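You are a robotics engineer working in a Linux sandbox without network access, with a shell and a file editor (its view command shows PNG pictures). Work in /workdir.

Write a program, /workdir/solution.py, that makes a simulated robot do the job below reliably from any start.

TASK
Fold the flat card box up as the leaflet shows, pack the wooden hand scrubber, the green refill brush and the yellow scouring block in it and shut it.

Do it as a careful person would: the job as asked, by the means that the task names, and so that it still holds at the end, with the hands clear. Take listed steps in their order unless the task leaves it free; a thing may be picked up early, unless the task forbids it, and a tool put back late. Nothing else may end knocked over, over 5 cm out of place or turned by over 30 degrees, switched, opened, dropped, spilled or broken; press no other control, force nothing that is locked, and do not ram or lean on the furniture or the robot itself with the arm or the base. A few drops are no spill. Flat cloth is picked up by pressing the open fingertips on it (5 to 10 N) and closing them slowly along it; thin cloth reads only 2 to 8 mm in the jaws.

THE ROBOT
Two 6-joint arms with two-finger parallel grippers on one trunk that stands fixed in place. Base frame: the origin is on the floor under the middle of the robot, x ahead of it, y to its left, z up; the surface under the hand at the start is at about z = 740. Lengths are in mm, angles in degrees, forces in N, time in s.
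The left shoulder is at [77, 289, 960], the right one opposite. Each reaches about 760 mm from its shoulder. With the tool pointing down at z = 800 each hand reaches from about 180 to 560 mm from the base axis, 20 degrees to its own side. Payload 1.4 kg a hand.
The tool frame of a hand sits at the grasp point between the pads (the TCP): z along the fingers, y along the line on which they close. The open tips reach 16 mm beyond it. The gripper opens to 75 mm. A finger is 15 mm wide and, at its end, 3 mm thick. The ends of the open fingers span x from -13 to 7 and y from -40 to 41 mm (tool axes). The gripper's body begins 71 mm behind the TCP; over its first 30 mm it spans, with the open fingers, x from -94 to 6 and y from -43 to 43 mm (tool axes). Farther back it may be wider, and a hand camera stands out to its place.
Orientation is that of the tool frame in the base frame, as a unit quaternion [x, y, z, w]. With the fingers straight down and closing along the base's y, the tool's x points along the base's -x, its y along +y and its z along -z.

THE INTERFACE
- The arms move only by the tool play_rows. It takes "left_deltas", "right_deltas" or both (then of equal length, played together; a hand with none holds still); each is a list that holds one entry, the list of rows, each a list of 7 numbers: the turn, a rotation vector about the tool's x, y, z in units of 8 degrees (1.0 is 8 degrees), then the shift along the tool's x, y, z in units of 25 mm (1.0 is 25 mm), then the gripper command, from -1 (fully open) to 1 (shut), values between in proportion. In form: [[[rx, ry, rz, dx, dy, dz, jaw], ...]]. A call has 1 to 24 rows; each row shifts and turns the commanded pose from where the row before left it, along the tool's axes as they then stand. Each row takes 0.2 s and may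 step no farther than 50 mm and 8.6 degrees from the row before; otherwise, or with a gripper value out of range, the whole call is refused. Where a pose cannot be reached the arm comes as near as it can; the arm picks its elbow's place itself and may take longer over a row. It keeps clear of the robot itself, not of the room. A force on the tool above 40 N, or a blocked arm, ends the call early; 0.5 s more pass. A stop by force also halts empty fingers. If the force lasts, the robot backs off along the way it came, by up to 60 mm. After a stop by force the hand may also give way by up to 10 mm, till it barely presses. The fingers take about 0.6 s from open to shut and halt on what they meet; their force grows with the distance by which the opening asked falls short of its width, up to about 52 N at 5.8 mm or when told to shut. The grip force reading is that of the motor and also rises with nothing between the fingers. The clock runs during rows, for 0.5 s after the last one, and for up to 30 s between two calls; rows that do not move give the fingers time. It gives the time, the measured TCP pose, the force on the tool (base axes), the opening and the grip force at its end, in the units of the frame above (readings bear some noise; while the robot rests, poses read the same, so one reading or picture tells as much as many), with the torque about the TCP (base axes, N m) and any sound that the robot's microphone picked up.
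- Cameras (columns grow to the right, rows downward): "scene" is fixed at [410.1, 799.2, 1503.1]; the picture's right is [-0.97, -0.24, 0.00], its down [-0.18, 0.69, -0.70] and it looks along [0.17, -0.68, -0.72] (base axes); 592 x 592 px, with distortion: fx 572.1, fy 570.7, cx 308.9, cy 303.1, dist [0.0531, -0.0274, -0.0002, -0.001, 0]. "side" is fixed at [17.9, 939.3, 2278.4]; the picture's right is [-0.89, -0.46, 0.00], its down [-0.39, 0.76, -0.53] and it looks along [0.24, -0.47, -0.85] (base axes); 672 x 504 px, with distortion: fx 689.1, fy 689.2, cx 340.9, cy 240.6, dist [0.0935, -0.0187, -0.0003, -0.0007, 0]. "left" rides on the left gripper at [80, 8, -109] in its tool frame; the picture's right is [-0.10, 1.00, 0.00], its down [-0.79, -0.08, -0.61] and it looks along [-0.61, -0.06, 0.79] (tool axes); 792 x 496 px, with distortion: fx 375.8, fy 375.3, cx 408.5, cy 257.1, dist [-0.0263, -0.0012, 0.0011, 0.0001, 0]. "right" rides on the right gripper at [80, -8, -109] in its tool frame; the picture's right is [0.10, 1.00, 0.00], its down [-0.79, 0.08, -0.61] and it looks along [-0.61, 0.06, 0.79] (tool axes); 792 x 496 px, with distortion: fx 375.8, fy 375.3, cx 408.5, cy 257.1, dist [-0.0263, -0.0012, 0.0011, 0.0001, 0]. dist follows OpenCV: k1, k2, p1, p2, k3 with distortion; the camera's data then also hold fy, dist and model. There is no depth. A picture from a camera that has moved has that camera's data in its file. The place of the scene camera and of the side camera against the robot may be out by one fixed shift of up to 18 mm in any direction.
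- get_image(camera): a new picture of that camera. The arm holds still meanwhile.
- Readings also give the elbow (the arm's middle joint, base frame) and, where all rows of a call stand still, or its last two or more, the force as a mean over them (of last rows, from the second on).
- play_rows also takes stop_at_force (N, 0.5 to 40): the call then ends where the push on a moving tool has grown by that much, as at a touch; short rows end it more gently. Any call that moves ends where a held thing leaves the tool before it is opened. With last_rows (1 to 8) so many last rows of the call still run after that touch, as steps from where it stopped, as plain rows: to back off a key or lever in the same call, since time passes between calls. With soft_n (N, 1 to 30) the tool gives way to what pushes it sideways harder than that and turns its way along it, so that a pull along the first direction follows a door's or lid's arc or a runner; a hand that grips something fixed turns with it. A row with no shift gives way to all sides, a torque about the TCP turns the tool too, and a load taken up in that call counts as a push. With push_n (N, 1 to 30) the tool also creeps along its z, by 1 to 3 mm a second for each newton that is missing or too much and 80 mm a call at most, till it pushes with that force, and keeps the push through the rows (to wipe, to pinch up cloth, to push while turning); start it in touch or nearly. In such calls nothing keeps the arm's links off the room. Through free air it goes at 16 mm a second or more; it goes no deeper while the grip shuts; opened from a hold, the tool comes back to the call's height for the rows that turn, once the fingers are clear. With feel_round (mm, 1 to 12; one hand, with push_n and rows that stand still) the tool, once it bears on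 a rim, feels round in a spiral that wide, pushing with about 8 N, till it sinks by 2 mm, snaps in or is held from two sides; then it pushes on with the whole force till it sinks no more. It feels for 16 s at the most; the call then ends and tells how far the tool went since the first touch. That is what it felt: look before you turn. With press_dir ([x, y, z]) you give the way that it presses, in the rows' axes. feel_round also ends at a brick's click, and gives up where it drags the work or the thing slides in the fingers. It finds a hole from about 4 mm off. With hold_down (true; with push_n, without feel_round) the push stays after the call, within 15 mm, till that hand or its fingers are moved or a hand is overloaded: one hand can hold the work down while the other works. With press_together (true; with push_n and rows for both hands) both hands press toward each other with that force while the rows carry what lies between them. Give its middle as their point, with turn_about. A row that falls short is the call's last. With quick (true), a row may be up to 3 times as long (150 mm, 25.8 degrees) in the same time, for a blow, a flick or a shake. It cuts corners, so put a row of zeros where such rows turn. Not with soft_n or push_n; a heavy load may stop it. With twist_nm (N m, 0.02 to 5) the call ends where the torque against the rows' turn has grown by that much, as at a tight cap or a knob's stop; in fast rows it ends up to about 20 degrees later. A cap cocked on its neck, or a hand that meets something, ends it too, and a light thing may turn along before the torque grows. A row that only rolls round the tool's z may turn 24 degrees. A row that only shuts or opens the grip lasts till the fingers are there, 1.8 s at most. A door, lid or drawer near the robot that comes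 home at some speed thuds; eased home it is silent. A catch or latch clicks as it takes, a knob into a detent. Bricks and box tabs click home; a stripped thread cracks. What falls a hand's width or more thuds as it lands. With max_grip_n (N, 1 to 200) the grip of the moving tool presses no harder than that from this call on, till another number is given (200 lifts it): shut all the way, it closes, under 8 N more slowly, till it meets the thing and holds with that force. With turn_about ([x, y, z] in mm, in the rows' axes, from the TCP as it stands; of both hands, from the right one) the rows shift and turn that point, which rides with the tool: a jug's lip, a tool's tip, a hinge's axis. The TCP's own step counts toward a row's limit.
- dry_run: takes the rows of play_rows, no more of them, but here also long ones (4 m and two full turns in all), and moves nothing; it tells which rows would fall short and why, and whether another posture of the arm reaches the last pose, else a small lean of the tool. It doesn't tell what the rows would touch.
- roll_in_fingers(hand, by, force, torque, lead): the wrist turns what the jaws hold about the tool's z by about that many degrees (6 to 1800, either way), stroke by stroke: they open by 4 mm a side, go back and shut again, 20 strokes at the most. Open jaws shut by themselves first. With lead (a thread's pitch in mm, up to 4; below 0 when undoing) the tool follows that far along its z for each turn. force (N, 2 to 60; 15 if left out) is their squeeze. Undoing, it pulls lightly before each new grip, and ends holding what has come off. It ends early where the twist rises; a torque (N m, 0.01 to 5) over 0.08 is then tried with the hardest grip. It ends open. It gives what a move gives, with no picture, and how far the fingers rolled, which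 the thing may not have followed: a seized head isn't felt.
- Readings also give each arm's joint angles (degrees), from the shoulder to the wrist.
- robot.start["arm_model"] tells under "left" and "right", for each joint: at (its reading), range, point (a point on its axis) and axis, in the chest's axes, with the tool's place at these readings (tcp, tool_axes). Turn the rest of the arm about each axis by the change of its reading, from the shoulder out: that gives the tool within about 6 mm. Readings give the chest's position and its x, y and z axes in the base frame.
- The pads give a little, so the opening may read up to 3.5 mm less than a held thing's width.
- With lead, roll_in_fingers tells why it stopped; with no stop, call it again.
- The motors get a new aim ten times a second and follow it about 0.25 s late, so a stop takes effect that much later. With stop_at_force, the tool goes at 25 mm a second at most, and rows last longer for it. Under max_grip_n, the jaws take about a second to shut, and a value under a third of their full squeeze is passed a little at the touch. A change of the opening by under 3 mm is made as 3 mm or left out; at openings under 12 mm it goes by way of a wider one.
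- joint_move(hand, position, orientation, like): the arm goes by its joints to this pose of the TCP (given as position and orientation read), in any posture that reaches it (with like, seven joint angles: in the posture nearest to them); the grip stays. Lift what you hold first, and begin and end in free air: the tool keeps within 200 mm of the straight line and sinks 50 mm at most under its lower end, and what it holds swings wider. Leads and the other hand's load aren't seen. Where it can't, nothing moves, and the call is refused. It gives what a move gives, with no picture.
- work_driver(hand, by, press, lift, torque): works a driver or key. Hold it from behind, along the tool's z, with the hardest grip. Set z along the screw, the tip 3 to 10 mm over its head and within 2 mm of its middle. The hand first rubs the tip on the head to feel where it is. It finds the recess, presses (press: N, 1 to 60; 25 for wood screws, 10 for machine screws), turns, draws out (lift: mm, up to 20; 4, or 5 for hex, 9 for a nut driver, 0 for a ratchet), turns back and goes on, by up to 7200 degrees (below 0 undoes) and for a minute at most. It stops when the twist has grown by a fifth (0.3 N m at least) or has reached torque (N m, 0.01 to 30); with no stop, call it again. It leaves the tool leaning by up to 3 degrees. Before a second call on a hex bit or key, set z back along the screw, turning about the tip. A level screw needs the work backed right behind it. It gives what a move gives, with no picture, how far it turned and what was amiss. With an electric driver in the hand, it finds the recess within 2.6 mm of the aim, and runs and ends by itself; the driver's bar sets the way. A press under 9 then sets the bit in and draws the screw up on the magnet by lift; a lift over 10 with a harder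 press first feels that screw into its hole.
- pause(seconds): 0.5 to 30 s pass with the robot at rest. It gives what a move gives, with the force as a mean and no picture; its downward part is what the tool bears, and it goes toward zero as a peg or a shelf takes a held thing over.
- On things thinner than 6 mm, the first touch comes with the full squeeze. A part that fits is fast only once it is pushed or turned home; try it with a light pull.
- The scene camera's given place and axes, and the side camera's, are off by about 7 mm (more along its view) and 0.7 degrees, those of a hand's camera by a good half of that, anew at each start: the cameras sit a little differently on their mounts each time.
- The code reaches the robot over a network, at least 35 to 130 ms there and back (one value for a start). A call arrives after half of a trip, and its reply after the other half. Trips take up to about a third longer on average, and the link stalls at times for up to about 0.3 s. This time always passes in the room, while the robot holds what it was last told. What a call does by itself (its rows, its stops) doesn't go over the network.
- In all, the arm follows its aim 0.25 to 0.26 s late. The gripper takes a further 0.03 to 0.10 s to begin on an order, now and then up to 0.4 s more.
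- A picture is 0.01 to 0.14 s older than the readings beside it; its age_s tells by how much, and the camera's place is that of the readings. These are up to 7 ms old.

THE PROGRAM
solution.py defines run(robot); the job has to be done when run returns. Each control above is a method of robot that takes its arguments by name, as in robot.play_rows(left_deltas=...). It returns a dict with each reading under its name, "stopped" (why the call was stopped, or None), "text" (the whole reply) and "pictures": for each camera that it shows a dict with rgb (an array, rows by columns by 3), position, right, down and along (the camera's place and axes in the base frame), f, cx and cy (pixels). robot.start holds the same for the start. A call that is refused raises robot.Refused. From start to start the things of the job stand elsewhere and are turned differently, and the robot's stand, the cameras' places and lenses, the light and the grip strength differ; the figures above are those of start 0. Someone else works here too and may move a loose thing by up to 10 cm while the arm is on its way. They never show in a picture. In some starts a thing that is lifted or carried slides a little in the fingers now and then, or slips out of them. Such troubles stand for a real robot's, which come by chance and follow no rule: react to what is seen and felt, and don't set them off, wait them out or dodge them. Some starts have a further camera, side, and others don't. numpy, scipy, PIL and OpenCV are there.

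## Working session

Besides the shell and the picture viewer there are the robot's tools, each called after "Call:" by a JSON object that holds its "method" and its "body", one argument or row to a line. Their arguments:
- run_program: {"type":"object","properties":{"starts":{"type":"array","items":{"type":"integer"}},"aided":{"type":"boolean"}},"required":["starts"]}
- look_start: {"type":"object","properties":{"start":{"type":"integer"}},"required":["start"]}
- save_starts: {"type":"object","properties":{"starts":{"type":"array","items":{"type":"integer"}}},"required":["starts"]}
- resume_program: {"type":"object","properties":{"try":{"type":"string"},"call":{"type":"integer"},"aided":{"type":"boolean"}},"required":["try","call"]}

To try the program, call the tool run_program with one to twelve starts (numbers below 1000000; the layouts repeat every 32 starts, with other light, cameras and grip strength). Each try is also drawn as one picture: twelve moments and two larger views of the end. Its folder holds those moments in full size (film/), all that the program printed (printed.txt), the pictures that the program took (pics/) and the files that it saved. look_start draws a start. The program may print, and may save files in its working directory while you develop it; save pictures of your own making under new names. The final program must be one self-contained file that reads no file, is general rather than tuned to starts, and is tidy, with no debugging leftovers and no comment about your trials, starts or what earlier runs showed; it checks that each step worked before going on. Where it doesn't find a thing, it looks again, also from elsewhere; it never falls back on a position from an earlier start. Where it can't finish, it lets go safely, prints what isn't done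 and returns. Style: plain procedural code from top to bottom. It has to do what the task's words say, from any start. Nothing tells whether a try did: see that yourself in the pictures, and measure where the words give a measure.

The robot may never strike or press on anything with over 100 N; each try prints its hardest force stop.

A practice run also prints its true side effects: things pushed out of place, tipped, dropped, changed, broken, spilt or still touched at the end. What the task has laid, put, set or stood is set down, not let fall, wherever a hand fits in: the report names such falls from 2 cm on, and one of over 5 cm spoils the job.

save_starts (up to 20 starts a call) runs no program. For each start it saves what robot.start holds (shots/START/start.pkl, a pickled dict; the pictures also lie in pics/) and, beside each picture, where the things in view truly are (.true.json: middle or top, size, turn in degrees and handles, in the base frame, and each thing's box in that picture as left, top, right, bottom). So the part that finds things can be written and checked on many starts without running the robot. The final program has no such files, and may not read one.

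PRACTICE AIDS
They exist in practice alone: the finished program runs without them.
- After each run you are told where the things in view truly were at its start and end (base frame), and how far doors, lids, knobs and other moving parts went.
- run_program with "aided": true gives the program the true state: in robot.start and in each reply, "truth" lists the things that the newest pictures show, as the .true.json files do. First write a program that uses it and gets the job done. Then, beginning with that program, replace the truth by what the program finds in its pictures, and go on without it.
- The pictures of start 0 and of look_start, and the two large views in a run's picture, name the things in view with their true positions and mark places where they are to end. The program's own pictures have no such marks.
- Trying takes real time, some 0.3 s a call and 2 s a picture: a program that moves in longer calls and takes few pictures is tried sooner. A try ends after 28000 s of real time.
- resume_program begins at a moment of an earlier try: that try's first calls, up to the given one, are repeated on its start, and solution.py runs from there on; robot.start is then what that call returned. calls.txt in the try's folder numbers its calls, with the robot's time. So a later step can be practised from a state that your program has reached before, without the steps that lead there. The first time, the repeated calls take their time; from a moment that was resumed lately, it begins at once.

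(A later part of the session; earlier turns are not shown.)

```bash
cd /workdir/dev; cat a_geom.py b_move.py c_model.py
```

```text
import cv2
import numpy as np
from scipy.ndimage import binary_closing, binary_fill_holes, binary_opening, distance_transform_edt, map_coordinates
from scipy.optimize import least_squares
from scipy.spatial.transform import Rotation

HANDS = ('left', 'right')
SIDE = {'left': 1, 'right': -1}
OTHER = {'left': 'right', 'right': 'left'}
TABLE = 740.
S = {}  # what is known so far: the robot, each hand, the box


class Setback(Exception):
    """A step did not work."""


# ---------------------------------------------------------------- poses (4 x 4, any batch shape)

def vec(*parts):
    return np.stack(np.broadcast_arrays(*[np.asarray(p, float) for p in parts]), -1)


def shift(t):
    t = np.asarray(t, float)
    T = np.zeros(t.shape[:-1] + (4, 4)) + np.eye(4)
    T[..., :3, 3] = t
    return T


def turn(v):
    """Rotation by a rotation vector in degrees."""
    v = np.radians(v)
    T = shift(0 * v)
    T[..., :3, :3] = Rotation.from_rotvec(v.reshape(-1, 3)).as_matrix().reshape(v.shape + (3,))
    return T


def turn_of(T):
    return np.degrees(Rotation.from_matrix(T[:3, :3]).as_rotvec())


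def axis_turn(i, j, angle):
    a = np.radians(angle)
    T = np.zeros(np.shape(a) + (4, 4)) + np.eye(4)
    T[..., i, i] = T[..., j, j] = np.cos(a)
    T[..., j, i] = np.sin(a)
    T[..., i, j] = -np.sin(a)
    return T


def rx(angle):
    return axis_turn(1, 2, angle)


def ry(angle):
    return axis_turn(2, 0, angle)


def rz(angle):
    return axis_turn(0, 1, angle)


def inv(T):
    return np.linalg.inv(T)


def apply(T, X):
    """Carries the points X (n x 3, or one) by T."""
    X = np.asarray(X, float)
    t = T[..., :3, 3] if X.ndim == 1 else T[..., None, :3, 3]
    return X @ np.swapaxes(T[..., :3, :3], -1, -2) + t


def between(A, B, t):
    t = np.asarray(t, float)[..., None]
    return shift(t * (B - A)[:3, 3]) @ A @ turn(t * turn_of(inv(A) @ B))


def nudge(x, about):
    return shift(x[:3] + about) @ turn(x[3:6]) @ shift(-about)


def norm(v):
    return np.linalg.norm(v, axis=-1)


def cosd(a):
    return np.cos(np.radians(a))


def sind(a):
    return np.sin(np.radians(a))


def atand(y, x):
    return np.degrees(np.arctan2(y, x))


def wrap(a):
    return (a + 180) % 360 - 180


def first(items):
    return items[0]


def join(*groups):
    return [np.concatenate(parts) for parts in zip(*groups)]


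def leaning(P):
    """Tool orientations from rows of (lean toward x, lean toward y, roll): where the wrist goes."""
    return turn(vec(-P[..., 1], P[..., 0], 0)) @ rz(P[..., 2]) @ DOWN


def backed(T, distance):
    return T @ shift([0, 0, -distance])


DOWN = ry(180)


# ---------------------------------------------------------------- the arm

LIMITS = np.array([[-148, 173], [-88, 118], [25, 175], [-88, 88], [2, 178], [-118, 118]], float)
UPPER, FORE, WRIST, TOOL = 264., np.array([245., 0, 60]), 74., np.array([44., 0, 166.25])
FRICTION = np.array([.42, 1.3, .9, .85, .85, .65])  # degrees of lag at which a joint starts to move
STIFFNESS = np.radians([80, 80, 80, 10, 10, 10]) * 1000  # N mm a degree
FLEX = .1  # share of a load's deflection that the links add to the motors'
TIP = np.array([1.3, 0, 15.5])  # between the fingertips, tool frame


def shoulder(h):
    return np.array([60., 300 * SIDE[h], 960])


def links(h, q):
    """Frames of the six joints and of the TCP."""
    s, q = SIDE[h], np.moveaxis(np.asarray(q, float), -1, 0)
    F = [shift(shoulder(h)) @ rz(-s * q[0])]
    F.append(F[-1] @ shift([20, 0, 0]) @ ry(q[1]))
    F.append(F[-1] @ shift([0, 0, UPPER]) @ ry(q[2] - 90))
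    F.append(F[-1] @ shift(FORE) @ ry(q[3] - 90))
    F.append(F[-1] @ shift([0, 0, -WRIST]) @ rx(s * (q[4] - 90)))
    F.append(F[-1] @ rz(s * q[5]))
    return F + [F[-1] @ DOWN @ shift(TOOL)]


def fk(h, q):
    return links(h, q)[6]


def jacobian(h, q, point):
    """Shift (mm) and turn of a point of the tool for each radian of each joint."""
    F, s = links(h, q), SIDE[h]
    axes = [f[..., :3, i] * k for f, i, k in zip(F, (2, 1, 1, 1, 0, 2), (-s, 1, 1, 1, s, s))]
    shifts = [np.cross(axis, apply(F[6], point) - f[..., :3, 3]) for f, axis in zip(F, axes)]
    return np.concatenate([np.stack(shifts, -1), np.stack(axes, -1)], -2)


def ik(h, T):
    s, w = SIDE[h], apply(T, -TOOL) - shoulder(h)
    heading = atand(w[..., 1], w[..., 0])
    L = rz(-heading) @ T
    roll = np.degrees(np.arcsin(np.clip(L[..., 1, 2], -1, 1)))
    pitch = atand(-L[..., 0, 2], -L[..., 2, 2])
    out = norm(w[..., :2]) - 20 + WRIST * sind(pitch)
    up = w[..., 2] + WRIST * cosd(pitch)
    d, fore = np.hypot(out, up), norm(FORE)
    q2 = atand(out, up) - np.degrees(np.arccos(np.clip((UPPER**2 + d * d - fore**2) / (2 * UPPER * d), -1, 1)))
    elbow = np.degrees(np.arccos(np.clip((UPPER**2 + fore**2 - d * d) / (2 * UPPER * fore), -1, 1)))
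    q3 = 180 + atand(FORE[2], FORE[0]) - elbow - np.maximum(d - UPPER - fore, 0)
    M = rx(-roll) @ ry(-pitch) @ L @ DOWN
    return vec(-s * heading, q2, q3, pitch + 180 - q2 - q3, 90 + s * roll, s * atand(M[..., 1, 0], M[..., 0, 0]))


def margin(q):
    return np.minimum(q - LIMITS[:, 0], LIMITS[:, 1] - q).min(-1)


def true_pose(h, q=None, cal=None):
    """Where the TCP really is. cal holds the joints' offsets and the shifts of shoulder and tool."""
    cal = S[h]['cal'] if cal is None else cal
    q = S[h]['q'] - FLEX * S[h]['load'] if q is None else q
    return shift(cal[6:9]) @ fk(h, q + cal[:6]) @ shift(cal[9:])


def joints(h, T):
    cal = S[h]['cal']
    return ik(h, shift(-cal[6:9]) @ T @ shift(-cal[9:])) - cal[:6]


# ---------------------------------------------------------------- moving

def read_pose(h):
    T = shift(S['reply'][h + '_position'])
    T[:3, :3] = Rotation.from_quat(S['reply'][h + '_orientation']).as_matrix()
    return T


def listen(reply):
    S['clicks'] += str(reply.get('heard')).count('click')


def read(reply):
    """Takes in a reply; the pose reading refines the rounded joint angles."""
    S['reply'] = reply
    listen(reply)
    for h in HANDS:
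        q = np.delete(reply[h + '_joint angles'], 2)
        T, T0 = read_pose(h), fk(h, q)
        miss = np.r_[(T - T0)[:3, 3], np.radians(turn_of(T @ inv(T0)))]
        weight = np.repeat([10, 1000], 3)
        A = np.vstack([np.radians(jacobian(h, q, np.zeros(3))) * weight[:, None], np.eye(6) * 30])
        S[h]['q'] = q + np.linalg.lstsq(A, np.r_[miss * weight, np.zeros(6)], rcond=None)[0]


def relax(h):
    """Commands the pose in which the arm stands: after a stop its last command is unknown."""
    hand, reply = S[h], S['reply']
    hand['command'], hand['load'] = hand['q'].copy(), np.zeros(6)
    try:
        read(S['robot'].joint_move(hand=h, position=list(reply[h + '_position']),
                                   orientation=list(reply[h + '_orientation']), like=list(reply[h + '_joint angles'])))
    except S['robot'].Refused:
        debug('REFUSED')
        read(S['robot'].pause(seconds=.5))


def send(h, commands, gaps=None, **options):
    """Plays joint commands, one a row (more where the step is long), with the openings in mm."""
    hand, rows = S[h], []
    for i, q in enumerate(commands):
        q = np.clip(q, LIMITS[:, 0] - [0, 0, 9, 0, 0, 0], LIMITS[:, 1])
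        step = inv(fk(h, hand['command'])) @ fk(h, q)
        n = int(max(norm(step[:3, 3]) / 42, norm(turn_of(step)) / 7.5)) + 1
        T = fk(h, np.linspace(hand['command'], q, n + 1))
        hand['command'] = q
        if gaps is not None:
            hand['gap'] = float(gaps[min(i, len(gaps) - 1)])
        for step in inv(T[:-1]) @ T[1:]:
            rows.append(np.r_[turn_of(step) / 8, step[:3, 3] / 25, 1 - hand['gap'] / 37.5].tolist())
    for i in range(0, len(rows), 24):
        read(S['robot'].play_rows(**{h + '_deltas': [rows[i:i + 24]]}, **options))
        debug_reply()
        if 'held thing' in (S['reply']['stopped'] or ''):
            for arm in (OTHER[h], h):
                wanted, load = S[arm]['command'], S[arm]['load']
                relax(arm)
                send(arm, [wanted] * 2)
                S[arm]['load'] = load
            return
        if S['reply']['stopped'] or 'out of reach' in S['reply']['text']:
            for arm in HANDS:
                relax(arm)
            raise Setback(f'the {h} arm was held up')


def load_for(h, q, force, point=TIP):
    """The joints' deflection with which a point of the tool pushes with this force."""
    return (np.asarray(force, float)[..., None] * jacobian(h, q, point)[..., :3, :]).sum(-2) / STIFFNESS


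def follow(h, path, gaps=None, load=0., tail=2):
    """Runs through joint positions, with the lag of friction and of a load added in advance."""
    hand, commands = S[h], []
    last = hand['q'] - FLEX * hand['load']
    drag = np.clip((hand['command'] - hand['q'] - hand['load']) / FRICTION, -1, 1)
    loads = np.broadcast_to(load, np.shape(path))
    for q, load in zip(path, loads):
        drag = np.clip(drag + (q - last) / .15 + (load - hand['load']) / FRICTION, -1, 1)
        commands.append(q + FRICTION * drag + (1 + FLEX) * load)
        last, hand['load'] = q, load
    send(h, commands + commands[-1:] * tail, gaps)


def settle(h, q):
    """Takes out what is left of the lag, in free air."""
    hand = S[h]
    for _ in range(4):
        if norm(apply(fk(h, q), TIP) - apply(fk(h, hand['q']), TIP)) < 1.2:
            break
        miss, lag = q - hand['q'], hand['command'] - hand['q']
        command = np.where(lag * np.sign(miss) > .75 * FRICTION, hand['command'] + .9 * miss,
                           q + .85 * FRICTION * np.sign(miss))
        send(h, [np.where(np.abs(miss) < .08, hand['command'], command)] * 2)


def line(h, T, step=15):
    A = true_pose(h)
    n = int(max(norm((T - A)[:3, 3]) / step, norm(turn_of(inv(A) @ T)) / 6)) + 1
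    return joints(h, between(A, T, np.arange(1, n + 1) / n))


def go(h, T, step=15, gap=None, force=(0, 0, 0), point=TIP, exact=False):
    """Moves along a straight line; a force builds up on the way, an earlier one fades."""
    path = line(h, T, step)
    load = np.linspace(S[h]['load'], load_for(h, path[-1], force, point), len(path) + 1)[1:]
    follow(h, path, None if gap is None else [gap], load)
    if exact:
        settle(h, path[-1])


def split_load(h, q, load, point):
    """A load as a force at this point of the tool, and what that leaves over."""
    force = np.linalg.lstsq(load_for(h, q, np.eye(3), point).T, load, rcond=None)[0]
    return force, np.clip(load - load_for(h, q, force, point), -2, 2)


def lag(h, q, point):
    """How far a point of the tool is from where these joint angles would put it."""
    miss = apply(fk(h, q), point) - apply(fk(h, S[h]['q'] - FLEX * S[h]['load']), point)
    if norm(miss) > 30:
        raise Setback(f'the {h} hand is far off its path')
    return miss


def push(h, poses, ways, force, gaps=None, most=12., point=TIP):
    """Moves through poses while pushing along these ways. Gives the force that the lag at the end calls for."""
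    path = joints(h, poses)
    loads = load_for(h, path, ways, point)
    follow(h, path, gaps, force * loads, tail=1)
    give = ways[-1] @ jacobian(h, path[-1], point)[:3] @ np.radians(loads[-1])
    force = np.clip(force + .8 * lag(h, path[-1], point) @ ways[-1] / give, 0, most)
    follow(h, path[-1:], None, force * loads[-1], tail=1)
    return force


def servo(h, poses, gaps=None, most=12., gain=.8, point=TIP):
    """Moves through poses against a load, which is learnt from the lag and kept under most (N)."""
    path = joints(h, poses)
    force, rest = split_load(h, S[h]['q'], S[h]['load'], point)
    follow(h, path, gaps, load_for(h, path, force, point) + rest, tail=1)
    lag(h, path[-1], point)
    force, rest = split_load(h, path[-1], (1 + gain * FLEX) * S[h]['load'] + gain * (path[-1] - S[h]['q']), point)
    follow(h, path[-1:], None, load_for(h, path[-1], force * min(1, most / (norm(force) + 1e-6)), point) + rest, tail=1)
    return norm(force)


def set_gap(h, gap, grip=200):
    send(h, [S[h]['command']] * 5, [gap], max_grip_n=grip)



def opening(h):
    return S['reply'][h + '_finger_gap']

# ---------------------------------------------------------------- the box
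# The blank's frame has its origin under the middle of the base, y toward the lid and z up. A panel has a parent,
# the direction in which it leaves its crease, the crease's distance and an outline. A state of the box gives its
# place (x, y, yaw), how far it is tipped onto its back and each panel's angle; the values may be arrays.

CARD = 3.
PLACE = ('x', 'y', 'yaw')
UP = np.array([0, 0, 1.])


def mirrored(half):
    return half + [(-x, y) for x, y in half[::-1]]


PANELS = {
    'base': (None, (0, 0), 0, mirrored([(96.5, -76.6), (96.5, 76.4)])),
    'front wall': ('base', (0, -1), 76.6, mirrored([(97, -129.8), (97, -76.6)])),
    'wall top': ('front wall', (0, -1), 129.8, mirrored([(94.5, -136.6), (94.5, -129.8)])),
    'inner wall': ('wall top', (0, -1), 136.6, mirrored([(93, -187.3), (94.3, -136.6)])),
    'back wall': ('base', (0, 1), 76.4, mirrored([(97, 76.4), (97, 129.3)])),
    'lid': ('back wall', (0, 1), 129.3, mirrored([(92, 129.3), (92, 272.2)])),
    'lid flap': ('lid', (0, 1), 272.2, mirrored([(88, 272.2), (77, 317)])),
}
for hand_name in HANDS:
    sx = -SIDE[hand_name]
    for part, parent, way, crease, outline in (
            ('side', 'base', (sx, 0), 96.5, [(96.5, -74), (150, -74), (150, 74), (96.5, 74)]),
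            ('front ear', hand_name + ' side', (0, -1), 73.2,
             [(100, -132), (139.5, -132), (148, -112.5), (148, -73.2), (100, -73.2)]),
            ('back ear', hand_name + ' side', (0, 1), 73.2,
             [(100, 73.2), (148, 73.2), (148, 112.5), (139.5, 132), (100, 132)]),
            ('lid wing', 'lid', (sx, 0), 92,
             [(92, 132), (103, 137), (115, 147), (126, 160), (133, 172), (137, 185), (137, 248), (92, 265)])):
        PANELS[hand_name + ' ' + part] = (parent, way, crease, [(sx * x, y) for x, y in outline[::sx]])

SIDES, EARS, WINGS = ([name for name in PANELS if name.endswith(kind)] for kind in ('side', 'ear', 'wing'))

# On the flat blank: x out along the panel, y along its crease, z up.
CREASES = {name: rz(atand(dy, dx)) @ shift([distance, 0, CARD / 2]) for name, (_, (dx, dy), distance, _) in PANELS.items()}


def state(changes):
    return {**S['box'], **changes}


def stages(changes, at):
    """The states at these places along a chain of changes; place 0 is the present state."""
    chain = [S['box']]
    for change in changes:
        chain.append({**chain[-1], **change})
    return {key: np.interp(at, np.arange(len(chain)), [box[key] for box in chain]) for key in S['box']}


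def blank_pose(box=None):
    box = box or S['box']
    return shift(vec(box['x'], box['y'], TABLE)) @ rz(box['yaw'])


def folded(name, angle):
    return CREASES[name] @ ry(-np.asarray(angle, float)) @ inv(CREASES[name])


def panel_poses(box=None):
    """For each panel, what carries it from the flat blank to its place in the robot's frame."""
    box = box or S['box']
    poses = {'base': blank_pose(box) @ folded('back wall', -box['tip'])}
    for name, (parent, *_) in PANELS.items():
        if parent:
            poses[name] = poses[parent] @ folded(name, box[name])
    return poses


def plane(name, box=None):
    """The crease frame of a panel, turned with the panel."""
    return panel_poses(box)[name] @ CREASES[name]


def hinge(name):
    """The crease frame of a panel as it would be with the panel unfolded."""
    return plane(name, state({name: 0}))


def face(name, box, radius, along=0., off=0.):
    """The point at a distance off from the outer face of a panel."""
    return (plane(name, box) @ shift(vec(radius, along, -CARD / 2 - np.asarray(off, float))))[..., :3, 3]


def lying():
    return [name for name, T in panel_poses().items() if T[2, 2] > .99 and T[2, 3] < TABLE + 15]


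# ---------------------------------------------------------------- clearance (the arm as a set of balls)

FINGER_SECTIONS = [(15.5, -4.2, 6.8, 2.4), (-13, -26, 8.6, 7), (-29, -38.5, 9, 12), (-47, -62, 10, 19),
                   (-64, -94, 10, 27)]  # z, least x, most x, thickness
GRID = vec(*np.mgrid[100:1001:5, -600:751:5], TABLE)  # places on the table
TIP_BALLS = 18  # the first balls are those of the fingers' ends


def finger_section(z):
    sections = np.array(FINGER_SECTIONS[::-1])
    return [np.interp(z, sections[:, 0], sections[:, i]) for i in (1, 2, 3)]


def tool_balls(h):
    """Rows of middle, radius and the way in which the ball moves as the jaws open."""
    balls = []
    for z, n in ((12, 3), (0, 3), (-13, 3), (-28, 3), (-45, 4), (-63, 5)):
        x0, x1, thick = finger_section(z)
        r = thick / 2 + .5
        balls += [(x, s * thick / 2, z, r, s) for x in np.linspace(x0 + r, x1 - r, n) for s in (1, -1)]
    balls += [(x, y, -87, 18, 0) for x in (-78, -44, -10) for y in (-27, 0, 27)]
    balls += [(-44, 0, z, 31, 0) for z in (-115, -145, -175)]
    balls += [(x, 0, -120, 8, 0) for x in (0, 20, 40, 60)] + [(87, 8 * SIDE[h], -117, 18, 0)]
    return np.array(balls)


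TOOL_BALLS = {h: tool_balls(h) for h in HANDS}
LINK_BALLS = [(4, np.array([(64, 0, 0, 37)])), (3, np.array([(0, 0, 0, 44)])),
              (2, np.array([(0, 0, 0, 50)] + [(x, 0, 60, 38) for x in (40, 90, 140, 190)])),
              (1, np.array([(0, 0, z, 42) for z in (70, 135, 200)]))]


def arm_balls(h, q, gap):
    """Middles and radii."""
    F, tool = links(h, q + S[h]['cal'][:6]), TOOL_BALLS[h]
    middles = [apply(F[6], tool[:, :3] + vec(0, np.multiply.outer(gap, tool[:, 4]) / 2, 0))]
    middles += [apply(F[i], balls[:, :3]) for i, balls in LINK_BALLS]
    return np.concatenate(middles, -2) + S[h]['cal'][6:9], np.concatenate([tool[:, 3]] + [b[:, 3] for _, b in LINK_BALLS])


def box_distance(points, box=None, skip=()):
    least = np.full(points.shape[:-1], 1e6)
    for name, T in panel_poses(box).items():
        if name not in skip:
            outline = np.array(PANELS[name][3])
            X = apply(inv(T), points)
            X -= np.clip(X, np.r_[outline.min(0), 0], np.r_[outline.max(0), CARD])
            least = np.minimum(least, np.einsum('...i,...i', X, X))
    return np.sqrt(least)


def body_distance(points):
    """To the plate that carries the arms, and to the trunk below it."""
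    plate = np.hypot(np.maximum(points[..., 0] - 196, 0), np.maximum(np.abs(points[..., 2] - 853) - 45, 0))
    return np.minimum(plate, np.hypot(np.maximum(norm(points[..., :2]) - 120, 0), np.maximum(points[..., 2] - 853, 0)))


def cell_of(points):
    return (points[..., :2] - GRID[0, 0, :2]) / 5


def room_distance(points):
    """To the robot's body and to what stands on the table."""
    i, j = np.moveaxis(np.clip(cell_of(points) + .5, 0, np.array(GRID.shape[:2]) - 1).astype(int), -1, 0)
    least = body_distance(points)
    for height, beside in S['clutter']:
        least = np.minimum(least, np.hypot(beside[i, j], np.maximum(points[..., 2] - TABLE - height, 0)))
    return least


def arm_distance(points, balls):
    middles, radii = balls
    squared = (points**2).sum(-1)[..., None] - 2 * points @ middles.T + (middles**2).sum(-1)
    return (np.sqrt(np.maximum(squared, 0)) - radii).min(-1)


def other_arm(h):
    return arm_balls(OTHER[h], S[OTHER[h]]['q'], opening(OTHER[h]))


def clearance(h, q, gap, box=None, other=None, skip=(), tips=True):
    """Least distance of the arm from box, room and other arm. With tips False the fingers' ends may touch box and
    table, and with 'tray' among what to skip they may go in among the things there."""
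    middles, radii = arm_balls(h, q, gap)
    near, room = np.minimum(box_distance(middles, box, skip), middles[..., 2] - TABLE), room_distance(middles)
    near[..., :0 if tips else TIP_BALLS] = room[..., :TIP_BALLS * ('tray' in skip)] = 1e3
    apart = arm_distance(middles, other) - 12 if other else 1e3
    return (np.minimum(np.minimum(near, room), apart) - radii).min(-1)


RIM = {name: np.array([(*X, 0) for a, b in zip(outline, np.roll(outline, 1, 0))
                       for X in np.linspace(a, b, int(norm(b - a) / 40) + 1, endpoint=False)])
       for name, (*_, outline) in PANELS.items()}


def box_middle(box=None):
    """The centre of mass."""
    areas = {name: cv2.contourArea(np.float32(outline)) for name, (*_, outline) in PANELS.items()}
    return sum(areas[name] * apply(T, RIM[name].mean(0)) for name, T in panel_poses(box).items()) / sum(areas.values())


def box_room(box):
    """How far the box is from anything in the room, and from tipping over the table's edge."""
    rooms = [room_distance(apply(T, RIM[name])).min(-1) for name, T in panel_poses(box).items()]
    return np.min(rooms + [box_middle(box)[..., 0] - S['edge'] - 30], 0)


def search(score, low, high):
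    """The best set of parameters within bounds, and its score; score takes many sets at once."""
    rng = np.random.default_rng(0)
    low, high = np.array(low, float), np.array(high, float)
    X = rng.uniform(low, high, (400, len(low)))
    for spread in (.2, .12, .08, .05, .03, .02):
        best = X[np.argsort(-score(X))[:8]]
        X = np.vstack([best, np.clip(np.repeat(best, 12, 0) + rng.normal(0, spread, (96, len(low))) * (high - low),
                                     low, high)])
    scores = score(X)
    return X[scores.argmax()], scores.max()


def merit(q, clear, wanted=12):
    """0 where the joints and the clearance leave enough to spare, about -1 where they leave nothing."""
    return np.minimum(margin(q) / 10 - 1, 0) + np.minimum(clear / wanted - 1, 0)


PARKED = np.array([-30, 0, 95, 70, 90, 0.])


def travel(h, goal, gap=None):
    """Takes the arm through free air to these joint angles, by a detour where need be."""
    middles, radii = arm_balls(h, goal, 75)
    if 'holds' not in S[OTHER[h]] and (arm_distance(middles, other_arm(h)) - radii).min() < 45:
        park(OTHER[h])
    start, other = S[h]['q'], other_arm(h)
    gaps = {opening(h), opening(h) if gap is None else gap}
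    rng = np.random.default_rng(0)

    def clear(q):
        return np.min([clearance(h, q, g, other=other) for g in gaps], 0)

    t = np.linspace(0, 1, 25)[:, None]
    wanted = np.minimum(np.minimum(clear(start) - 2 + 150 * t[:, 0], clear(goal) - 2 + 150 * t[::-1, 0]), 25)
    routes = [np.broadcast_to(start, (25, 6)) + t * (goal - start)]
    for size in (4, 8, 16, 30, 45):
        if (clear(routes[0]) >= wanted).all():
            break
        bends = rng.normal(0, size, (2, 60, 1, 6))
        tries = routes[0] + 6 * t * (1 - t) * (bends[0] * t + bends[1] * (1 - t))
        tries = np.concatenate([routes[0][None], np.clip(tries, LIMITS[:, 0] + 2, LIMITS[:, 1] - 2)])
        length = norm(np.diff(tries, axis=1)).sum(1)
        routes = tries[np.argsort(length / 100 - np.minimum(clear(tries) - wanted, 0).min(1))]
    if (clear(routes[0]) - wanted).min() < -8:
        debug('TRAVEL tight', h, (clear(routes[0]) - wanted).min())
    route = routes[0]
    along = np.r_[0, np.cumsum(np.abs(np.diff(route, axis=0)).max(1) + 1e-6)]
    n = int(along[-1] / 5) + 3
    at = along[-1] * (.6 * np.arange(1, n + 1) / n + .4 * sind(90 * np.arange(1, n + 1) / n)**2)
    follow(h, vec(*[np.interp(at, along, joint) for joint in route.T]), None if gap is None else [gap])


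def park(h):
    if np.abs(S[h]['q'] - PARKED).max() > 4:
        travel(h, PARKED)
```

```bash
cd /workdir/dev; cat g_see.py h_start.py
```

```text
# ---------------------------------------------------------------- pictures

def camera_pose(picture):
    T = shift(picture['position'])
    T[:3, :3] = Rotation.from_matrix(np.transpose([picture[axis] for axis in ('right', 'down', 'along')])).as_matrix()
    return T


def pixels(view, X, pose=None):
    """Where points appear in a view."""
    X = apply(inv(view['pose'] if pose is None else pose), X)
    x, y = np.moveaxis(np.clip(X[..., :2] / np.maximum(X[..., 2:], 1), -2, 2), -1, 0)
    k1, k2, p1, p2, k3 = view.get('dist', [0] * 5)
    r2 = np.minimum(x * x + y * y, 2)
    gain = 1 + r2 * (k1 + r2 * (k2 + r2 * k3))
    return vec(view['f'] * (x * gain + 2 * p1 * x * y + p2 * (r2 + 2 * x * x)) + view['cx'],
               view.get('fy', view['f']) * (y * gain + 2 * p2 * x * y + p1 * (r2 + 2 * y * y)) + view['cy'])


def sample(image, at):
    return map_coordinates(image, [at[..., 1], at[..., 0]], order=1)


def make_view(picture, pose):
    """Adds the brightness, two colour measures that shade leaves alone, and where no arm is in the way."""
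    red, green, blue = np.moveaxis(np.log(cv2.GaussianBlur(picture['rgb'].astype(np.float32), (0, 0), .9) + 8), -1, 0)
    view = dict(picture, pose=pose, light=green, warm=red - green, tone=green - .45 * red - .55 * blue)
    view['open'] = np.pad(np.ones(np.array(red.shape) - 6, np.float32), 3)
    for h in HANDS:
        middles, radii = arm_balls(h, S[h]['q'], opening(h))
        for X, at, r in zip(apply(inv(pose), middles), pixels(view, middles), radii):
            if X[2] > r + 30 and norm(X[:2]) < 1.6 * X[2]:
                cv2.circle(view['open'], at.astype(int).tolist(), int(view['f'] * (r + 6) / X[2]) + 2, 0, -1)
    return view


def take_picture(camera):
    reply = S['robot'].get_image(camera=camera)
    listen(reply)
    return reply['pictures'][camera]


def take_view(h):
    picture = take_picture(h)
    return dict(make_view(picture, true_pose(h) @ S[h]['mount']), hand=h, q=S[h]['q'])


def peak(strength, offsets):
    """For each row, the place and the height of its highest hump."""
    top = strength.max(1)
    weights = np.maximum(strength - .6 * top[:, None], 0) * (np.abs(offsets - offsets[strength.argmax(1), None]) < 3)
    return weights @ offsets / (weights.sum(1) + 1e-9), top


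def robust_step(J, miss, scale, sigma, prior, spread):
    """The step that best takes out these misses and the priors' misses, heedless of outliers, with its covariance."""
    step = np.zeros(len(prior))
    for widen in (3, 2, 1.4, 1, 1, 1):
        weights = 1 / (1 + ((miss - J @ step) / (scale * widen))**2)**2 / sigma**2
        covariance = inv(J.T @ (J * weights[:, None]) + np.diag(spread**-2.))
        step = covariance @ (J.T @ (weights * miss) + prior / spread**2)
    return step, covariance


# ---------------------------------------------------------------- finding the box in pictures

WIDE = (20, 14, 10, 7, 5, 4, 4)  # pixels searched for an edge, round by round


def panel_model(name):
    """The planes that bound a panel, and points with their directions along its rim."""
    corners = np.c_[PANELS[name][3], np.zeros(len(PANELS[name][3]))]
    planes, points, ways = [(0, 0, 1, -CARD), (0, 0, -1, 0)], [], []
    for a, b in zip(corners, np.roll(corners, -1, 0)):
        way = (b - a) / norm(b - a)
        planes.append((way[1], -way[0], 0, way[0] * a[1] - way[1] * a[0]))
        for X in a + np.arange(4, norm(b - a) - 3, 7)[:, None] * way:
            on_tab = X[1] < -187 and 33 < abs(X[0]) < 74
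            if not on_tab:
                points.append(X)
                ways.append(way)
    return np.array(planes, float), np.array(points), np.array(ways)


MODELS = {name: panel_model(name) for name in PANELS}


def cast(eye, targets, poses):
    """How far along the way from the eye to each target the box is met (1 at the target), and its normal there."""
    depth, normals = np.full(len(targets), np.inf), np.zeros((len(targets), 3))
    for name, T in poses.items():
        planes = MODELS[name][0] @ inv(T)
        rate = (targets - eye) @ planes[:, :3].T + 1e-9
        t = -(planes[:, :3] @ eye + planes[:, 3]) / rate
        enter = np.where(rate < 0, t, 0)
        near = enter.max(1)
        met = (near < np.where(rate > 0, t, np.inf).min(1)) & (near < depth)
        depth[met], normals[met] = near[met], planes[enter[met].argmax(1), :3]
    return depth, normals


def box_edges(view, box, names=PANELS):
    """Points of the box's edges that a view should show: their panel, place on the blank, place in the room, the way
    across the edge (outward on the silhouette), and whether they are on the silhouette."""
    poses, eye = panel_poses(box), view['pose'][:3, 3]
    rims = [(name, z) for name in names for z in (0, CARD / 2, CARD)]
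    panel = np.concatenate([[list(PANELS).index(name)] * len(MODELS[name][1]) for name, _ in rims])
    flat = np.vstack([MODELS[name][1] + z * UP for name, z in rims])
    X = np.vstack([apply(poses[name], MODELS[name][1] + z * UP) for name, z in rims])
    across = np.cross(X - eye, np.vstack([MODELS[name][2] @ poses[name][:3, :3].T for name, _ in rims]))
    steep = norm(across) / norm(X - eye) > .25
    across /= norm(across)[:, None]
    shown = steep & (sample(view['open'], pixels(view, X)) > .99)
    panel, flat, X, across = panel[shown], flat[shown], X[shown], across[shown]
    depth, normals = cast(eye, (X + np.multiply.outer([-4, -.4, .4, 4], across)).reshape(-1, 3), poses)
    met, normals = np.isfinite(depth).reshape(4, -1), normals.reshape(4, -1, 3)
    behind = (np.minimum(depth, 9).reshape(4, -1) - 1) * norm(X - eye)
    middle = flat[:, 2] == CARD / 2
    on_table = eye[0] + (X[:, 0] - eye[0]) * (eye[2] - TABLE) / np.maximum(eye[2] - X[:, 2], 1) > S['edge'] + 5
    outer = ~middle & on_table & (met[0] == met[1]) & (met[2] == met[3]) & (met[1] != met[2])
    inner = middle & met.all(0) & (np.abs(behind[1:3].min(0)) < 5) & ((normals[0] * normals[3]).sum(1) < .8)
    across[met[3]] *= -1
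    return [part[outer | inner] for part in (panel, flat, X, across, outer)]


def edge_profiles(view, X, across, outer, reach):
    """The edges' pixels and normals, offsets along these, and how strong an edge there is at each (1 is plain)."""
    at = pixels(view, X)
    normal = pixels(view, X + across) - at
    normal /= norm(normal)[:, None]
    offsets = np.arange(-reach - 2, reach + 2.1, .5)
    grid = at[:, None] + offsets[:, None] * normal[:, None] + np.multiply.outer([-2, 0, 2], normal[:, None, ::-1] * [1, -1])
    tone, light, free = (sample(view[key], grid).mean(0) for key in ('tone', 'light', 'open'))
    strength = np.where(outer[:, None], (tone[:, :-8] - tone[:, 8:]) / .06, np.abs(light[:, :-8] - light[:, 8:]) / .2)
    return at, normal, offsets[4:-4], strength * (np.minimum(free[:, :-8], free[:, 8:]) > .99)


def fit_box(views, box, spreads, camera_spread=(1.5, .3), reaches=(14, 10, 7, 5, 4, 4)):
    """Adjusts the named values of the box's state, each within its spread, and the cameras' poses to the pictures.
    Gives the state, the cameras' poses, the covariance and, for each view, which silhouette points were found."""
    keys, prior = list(spreads), np.array([box[key] for key in spreads], float)
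    n, about = len(keys), np.array([0, 0, 150.])
    spread = np.r_[list(spreads.values()), np.tile(np.repeat(camera_spread, 3), len(views))]
    x = np.zeros(len(spread))
    for reach in reaches:
        varied = {**box, **dict(zip(keys, (prior + x[:n] + np.eye(n + 1, n, -1) * .1).T))}
        poses = np.stack([np.broadcast_to(T, (n + 1, 4, 4)) for T in panel_poses(varied).values()], 1)
        rows, found = [], []
        for i, view in enumerate(views):
            own = slice(n + 6 * i, n + 6 * i + 6)
            cameras = [view['pose'] @ nudge(x[own] + step, about) for step in np.eye(7, 6, -1) * .1]
            view = dict(view, pose=cameras[0])
            panel, flat, X, across, outer = box_edges(view, {**box, **dict(zip(keys, prior + x[:n]))})
            at, normal, offsets, strength = edge_profiles(view, X, across, outer, reach)
            miss, top = peak(strength * (1 - .3 * (offsets / reach)**2), offsets)
            J = np.zeros((len(X), len(x)))
            moved = np.einsum('knij,nj->kni', poses[1:, panel, :3], np.c_[flat, np.ones(len(X))])
            J[:, :n] = ((pixels(view, moved) - at) * normal).sum(-1).T * 10
            J[:, own] = ((pixels(view, X, np.array(cameras[1:])) - at) * normal).sum(-1).T * 10
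            rows.append((J[top > .5], miss[top > .5], np.where(outer, 1, 2.5)[top > .5]))
            found.append(((top > .5) & (np.abs(miss) < 2))[outer])
        J, miss, loose = join(*rows)
        step, covariance = robust_step(J, miss, max(reach / 3, 1.5) * np.sqrt(loose), 1.5 * loose, -x, spread)
        x += step
    cameras = [view['pose'] @ nudge(x[n + 6 * i:n + 6 * i + 6], about) for i, view in enumerate(views)]
    return {**box, **dict(zip(keys, prior + x[:n]))}, cameras, covariance, found


def scan_angle(views, box, names, angles):
    """The angle, the same for these creases, at which their panels' edges stand out best."""
    moving = [name for name, (parent, *_) in PANELS.items() if name in names or parent in names or 'tip' in names]
    scores = np.zeros(len(angles))
    for i, angle in enumerate(angles):
        for view in views:
            _, _, X, across, outer = box_edges(view, {**box, **dict.fromkeys(names, angle)}, moving)
            scores[i] += (np.minimum(edge_profiles(view, X, across, outer, 3)[3].max(1, initial=0), 1.2) - .45).sum()
    return angles[scores.argmax()]


def locate_box(views, box, shifts, turns):
    """The state, of those shifted and turned by so much, whose silhouette parts card from table best."""
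    probes = []
    for view in views:
        eye, poses = view['pose'][:3, 3], panel_poses(box)
        X = apply(blank_pose(box), np.mgrid[-210:211:15, -250:381:15, 3:4].reshape(3, -1).T)
        met = np.isfinite(cast(eye, X, poses)[0]).reshape(29, -1).astype(np.uint8)
        band = cv2.morphologyEx(met, cv2.MORPH_GRADIENT, np.ones((5, 5))).ravel() > 0
        probes.append((apply(inv(blank_pose(box)), X[band]), met.ravel()[band] * 2. - 1))

    def score(P):
        total = 0
        for view, (X, sign) in zip(views, probes):
            at = pixels(view, apply(blank_pose(dict(zip(PLACE, P.T))), X))
            tone, free = sample(view['tone'], at), sample(view['open'], at) * (sample(view['light'], at) > 3.7)
            level = (tone * free).sum(1, keepdims=True) / (free.sum(1, keepdims=True) + 1)
            total = total + (np.clip(tone - level, -.04, .04) * free) @ sign
        return total

    steps = np.arange(-shifts, shifts + 1, 25)
    grid = vec(*np.meshgrid(steps, steps, np.arange(-turns, turns + 1, 10))).reshape(-1, 3) + [box['x'], box['y'], box['yaw']]
    scores = np.concatenate([score(part) for part in np.array_split(grid, len(grid) // 500 + 1)])
    best, _ = max((search(score, P - [25, 25, 10], P + [25, 25, 10]) for P in grid[np.argsort(-scores)[:3]]), key=lambda r: r[1])
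    return {**box, 'x': best[0], 'y': best[1], 'yaw': wrap(best[2])}


# ---------------------------------------------------------------- learning the hands' errors and the room

FINGER_OUTLINE = np.array([(10.43, 65.19, -67.67), (8.59, 44.35, -12.76), (8.06, 39.81, 15.39), (6.82, 37.48, 15.48),
                           (-4.24, 37.41, 15.2), (-38.49, 37.6, -28.85)])  # open jaws, tool frame
FINGER_SPANS = [(.35, .9, 8), (.1, .92, 8), (.35, .65, 2), (.2, .8, 4), (.05, .6, 8)]
CAL_SPREAD = np.array([.6, .6, .6, 3, 2, 3, 12, 12, 8, 1.5, 1.5, 1.5])
CAL_VIEWS = [  # point of the blank; the camera's lean ahead, lean to its own side, roll and distance
    ((0, 60), (-10, 30, 0, 330)), ((-40, -40), (10, 5, -60, 220)), ((40, 120), (-35, 15, 50, 220)),
    ((0, 60), (0, 55, 40, 380)), ((0, 140), (20, 35, -20, 230)), ((40, -30), (-25, -15, 10, 220)),
    ((0, 40), (-35, 40, -50, 270))]


def fit_mount(view, mount):
    """The camera's pose in the tool frame, from the open fingers' outline, and the share of that which was found."""
    ways = np.repeat(np.diff(FINGER_OUTLINE, axis=0), [n for *_, n in FINGER_SPANS], 0)
    X = np.vstack([np.linspace(a + (b - a) * t0, a + (b - a) * t1, n)
                   for a, b, (t0, t1, n) in zip(FINGER_OUTLINE, FINGER_OUTLINE[1:], FINGER_SPANS)])
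    sign = np.repeat([1, -1], len(X))
    X, ways = np.vstack([X, X * [1, -1, 1]]), np.vstack([ways, ways * [1, -1, 1]])
    grey, x = cv2.GaussianBlur(view['rgb'].mean(2), (0, 0), .7), np.zeros(6)
    for reach in (30, 15, 8, 5, 3, 3):
        poses = np.array([nudge(x + step, mount[:3, 3]) @ mount for step in np.eye(7, 6, -1) * .1])
        at, *moved = pixels(view, X, poses)
        normal = (pixels(view, X + ways / 100, poses[0]) - at)[:, ::-1] * [-1, 1]
        normal *= (sign / norm(normal))[:, None]
        offsets = np.arange(-reach - 1.5, reach + 1.6, .25)
        level = sample(grey, at[:, None] + offsets[:, None] * normal[:, None])
        inside, outside = level[:, :-12], level[:, 12:]
        miss, top = peak((outside - inside) * (inside < np.maximum(60, .6 * outside)), offsets[6:-6])
        J = ((np.array(moved) - at) * normal).sum(-1).T * 10
        x += robust_step(J[top > 18], miss[top > 18], max(reach / 3, 1), .5, -x, np.repeat([10, .5], 3))[0]
    return np.mean((top > 18) & (np.abs(miss) < .7)), nudge(x, mount[:3, 3]) @ mount


def find_blank(views):
    """The flat blank's state, wherever it lies, and the number of its outline's points that were found."""
    def found(box):
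        return sum(fit_box([view], locate_box([view], box, 50, 10), {}, (15, 3), WIDE)[3][0].sum() for view in views)

    flat = dict.fromkeys(['tip', *list(PANELS)[1:]], 0.)
    boxes = [locate_box(views, dict(flat, x=430, y=100, yaw=yaw), 275, 40) for yaw in (0, 90, 180, -90)]
    return max(((box, found(box)) for box in boxes), key=lambda pair: pair[1])


def viewpoint(h, target, wanted, other=None, slack=(30, 30, 60, 80)):
    """Joint angles that turn the camera on the target, as near as can be to the wanted leans, roll and distance."""
    wanted = np.multiply(wanted, [1, SIDE[h], SIDE[h], 1])

    def postures(P):
        return joints(h, shift(target) @ leaning(P) @ shift(vec(0, 0, -P[..., 3])) @ ry(20) @ shift(-S[h]['mount'][:3, 3]))

    def score(P):
        q = postures(P)
        return 3 * merit(q, clearance(h, q, 75, other=other), 50) - (((P - wanted) / slack)**2).sum(1)

    return postures(search(score, wanted - [45, 45, 130, 20], wanted + [45, 45, 130, 150])[0])


def fit_arms(sightings):
    """Fits both arms' errors and the blank's place to sightings of hand, joints, camera pose over the blank and its
    covariance. Gives the sightings' misses in standard deviations."""
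    noise, about = np.diag(np.repeat([1.2, .35], 3)**2), shift([0, 0, 150])

    def misses(x):
        B, cal, rows = blank_pose(dict(zip(PLACE, x[24:]))), dict(left=x[:12], right=x[12:24]), []
        for h, q, camera, covariance in sightings:
            D = inv(B @ camera @ about) @ true_pose(h, q, cal[h]) @ S[h]['mount'] @ about
            rows.append(np.linalg.solve(np.linalg.cholesky(covariance + noise), np.r_[D[:3, 3], turn_of(D)]))
        return np.array(rows)

    x = np.r_[S['left']['cal'], S['right']['cal'], [S['box'][key] for key in PLACE]]
    x = least_squares(lambda x: np.r_[misses(x).ravel(), x[:24] / np.tile(CAL_SPREAD, 2)], x, loss='soft_l1').x
    S['left']['cal'], S['right']['cal'] = x[:12], x[12:24]
    S['box'].update(zip(PLACE, x[24:]))
    return np.abs(misses(x)).max(1)


def calibrate():
    """Looks at the flat blank from many postures. Gives the views, or None if they disagree."""
    sightings, views, best = [], [], {h: 0 for h in HANDS}
    for h, series in (('left', CAL_VIEWS[:3]), ('right', CAL_VIEWS), ('left', CAL_VIEWS[3:])):
        park(OTHER[h])
        for point, wanted in series:
            travel(h, viewpoint(h, apply(blank_pose(), [*point, 0]), wanted), 75)
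            view = take_view(h)
            share, mount = fit_mount(view, inv(read_pose(h)) @ camera_pose(view))
            if share > best[h]:
                best[h], S[h]['mount'] = share, mount
            fits = [fit_box([view], box, {}, (15, 3), WIDE) for box in (S['box'], locate_box([view], S['box'], 100, 30))]
            box, (camera,), covariance, (found,) = max(fits, key=lambda fit: fit[3][0].sum())
            debug('  cal view', h, found.sum(), len(found), np.sqrt(np.diag(covariance)), 'mount', round(share, 2))
            if found.sum() > max(40, .6 * len(found)):
                sightings.append((h, view['q'], inv(blank_pose(box)) @ camera, covariance))
                views.append(view)
                misses = fit_arms(sightings)
    enough = all(sum(view['hand'] == h for view in views) >= 4 for h in HANDS)
    debug('cal', S['left']['cal'], S['right']['cal'], len(views), misses)
    if enough and (misses > 4).sum() < 3:
        return [dict(view, pose=blank_pose() @ camera) for view, (_, _, camera, _), miss in zip(views, sightings, misses) if miss < 4]


def footprint(box, names=PANELS):
    """The cells of the grid over which these panels are."""
    cells = np.zeros(GRID.shape[:2], np.uint8)
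    for name, T in panel_poses(box).items():
        if name in names:
            corners = apply(T, [(*corner, 0) for corner in PANELS[name][3]])
            cv2.fillConvexPoly(cells, cell_of(corners)[:, ::-1].round().astype(np.int32), 1)
    return cells > 0


def survey(views):
    """Maps the table's near edge and how far each place is from anything but bare table."""
    blank = footprint(S['box'])
    near = distance_transform_edt(~blank) * 5
    bare = np.zeros(blank.shape, bool)
    for view in views:
        at = pixels(view, GRID)
        warm = sample(view['warm'], at)
        shown = (sample(view['open'], at) > .99) & (sample(view['light'], at) > 3.5) & (norm(GRID - view['pose'][:3, 3]) < 2.7 * (view['pose'][2, 3] - TABLE))
        ring = shown & (near > 15) & (near < 70)
        if ring.sum() > 100:
            bare |= shown & (np.abs(warm - np.percentile(warm[ring], 70) + .02) < .11)
    bare = binary_opening(binary_closing(bare | blank, iterations=1), iterations=3)
    wood = (bare & (near > 20)).sum(1) * 5
    S['edge'] = GRID[np.argmax(wood > 200), 0, 0]
    bare |= GRID[..., 0] < S['edge'] + 25
    low = np.min([norm(GRID - S[name][:3, 3]) for name in ITEMS], 0) < 140
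    S['clutter'] = [(26, distance_transform_edt(bare) * 5), (60, distance_transform_edt(bare | low) * 5)]


def start_up(robot):
    S.update(robot=robot, clicks=0, clutter=[], edge=0, loose=set(), unsure=[], seated=False, packed={})
    for h in HANDS:
        S[h] = dict(cal=np.zeros(12), load=np.zeros(6), gap=75)
    read(robot.start)
    pictures = robot.start['pictures']
    for h in HANDS:
        S[h].update(command=S[h]['q'], mount=inv(read_pose(h)) @ camera_pose(pictures[h]))
    views = [make_view(pictures[camera], camera_pose(pictures[camera])) for camera in ('scene', 'left')]
    for _ in range(3):
        S['box'], found = find_blank(views)
        debug('blank', found, [round(S['box'][key]) for key in PLACE])
        views = found > 120 and calibrate()
        if views:
            break
        for h in HANDS:
            travel(h, viewpoint(h, (430, 100 * SIDE[h], TABLE), (-10, 25, 0, 380), other_arm(h)))
        scene = take_picture('scene')
        views = [make_view(scene, camera_pose(scene)), take_view('left'), take_view('right')]
    else:
        raise Setback('the flat box was not found')
    new = []
    for name in ITEMS:
        new += find_item(name, new)
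    scene = take_picture('scene')
    survey(views + new + [make_view(scene, camera_pose(scene))])
```

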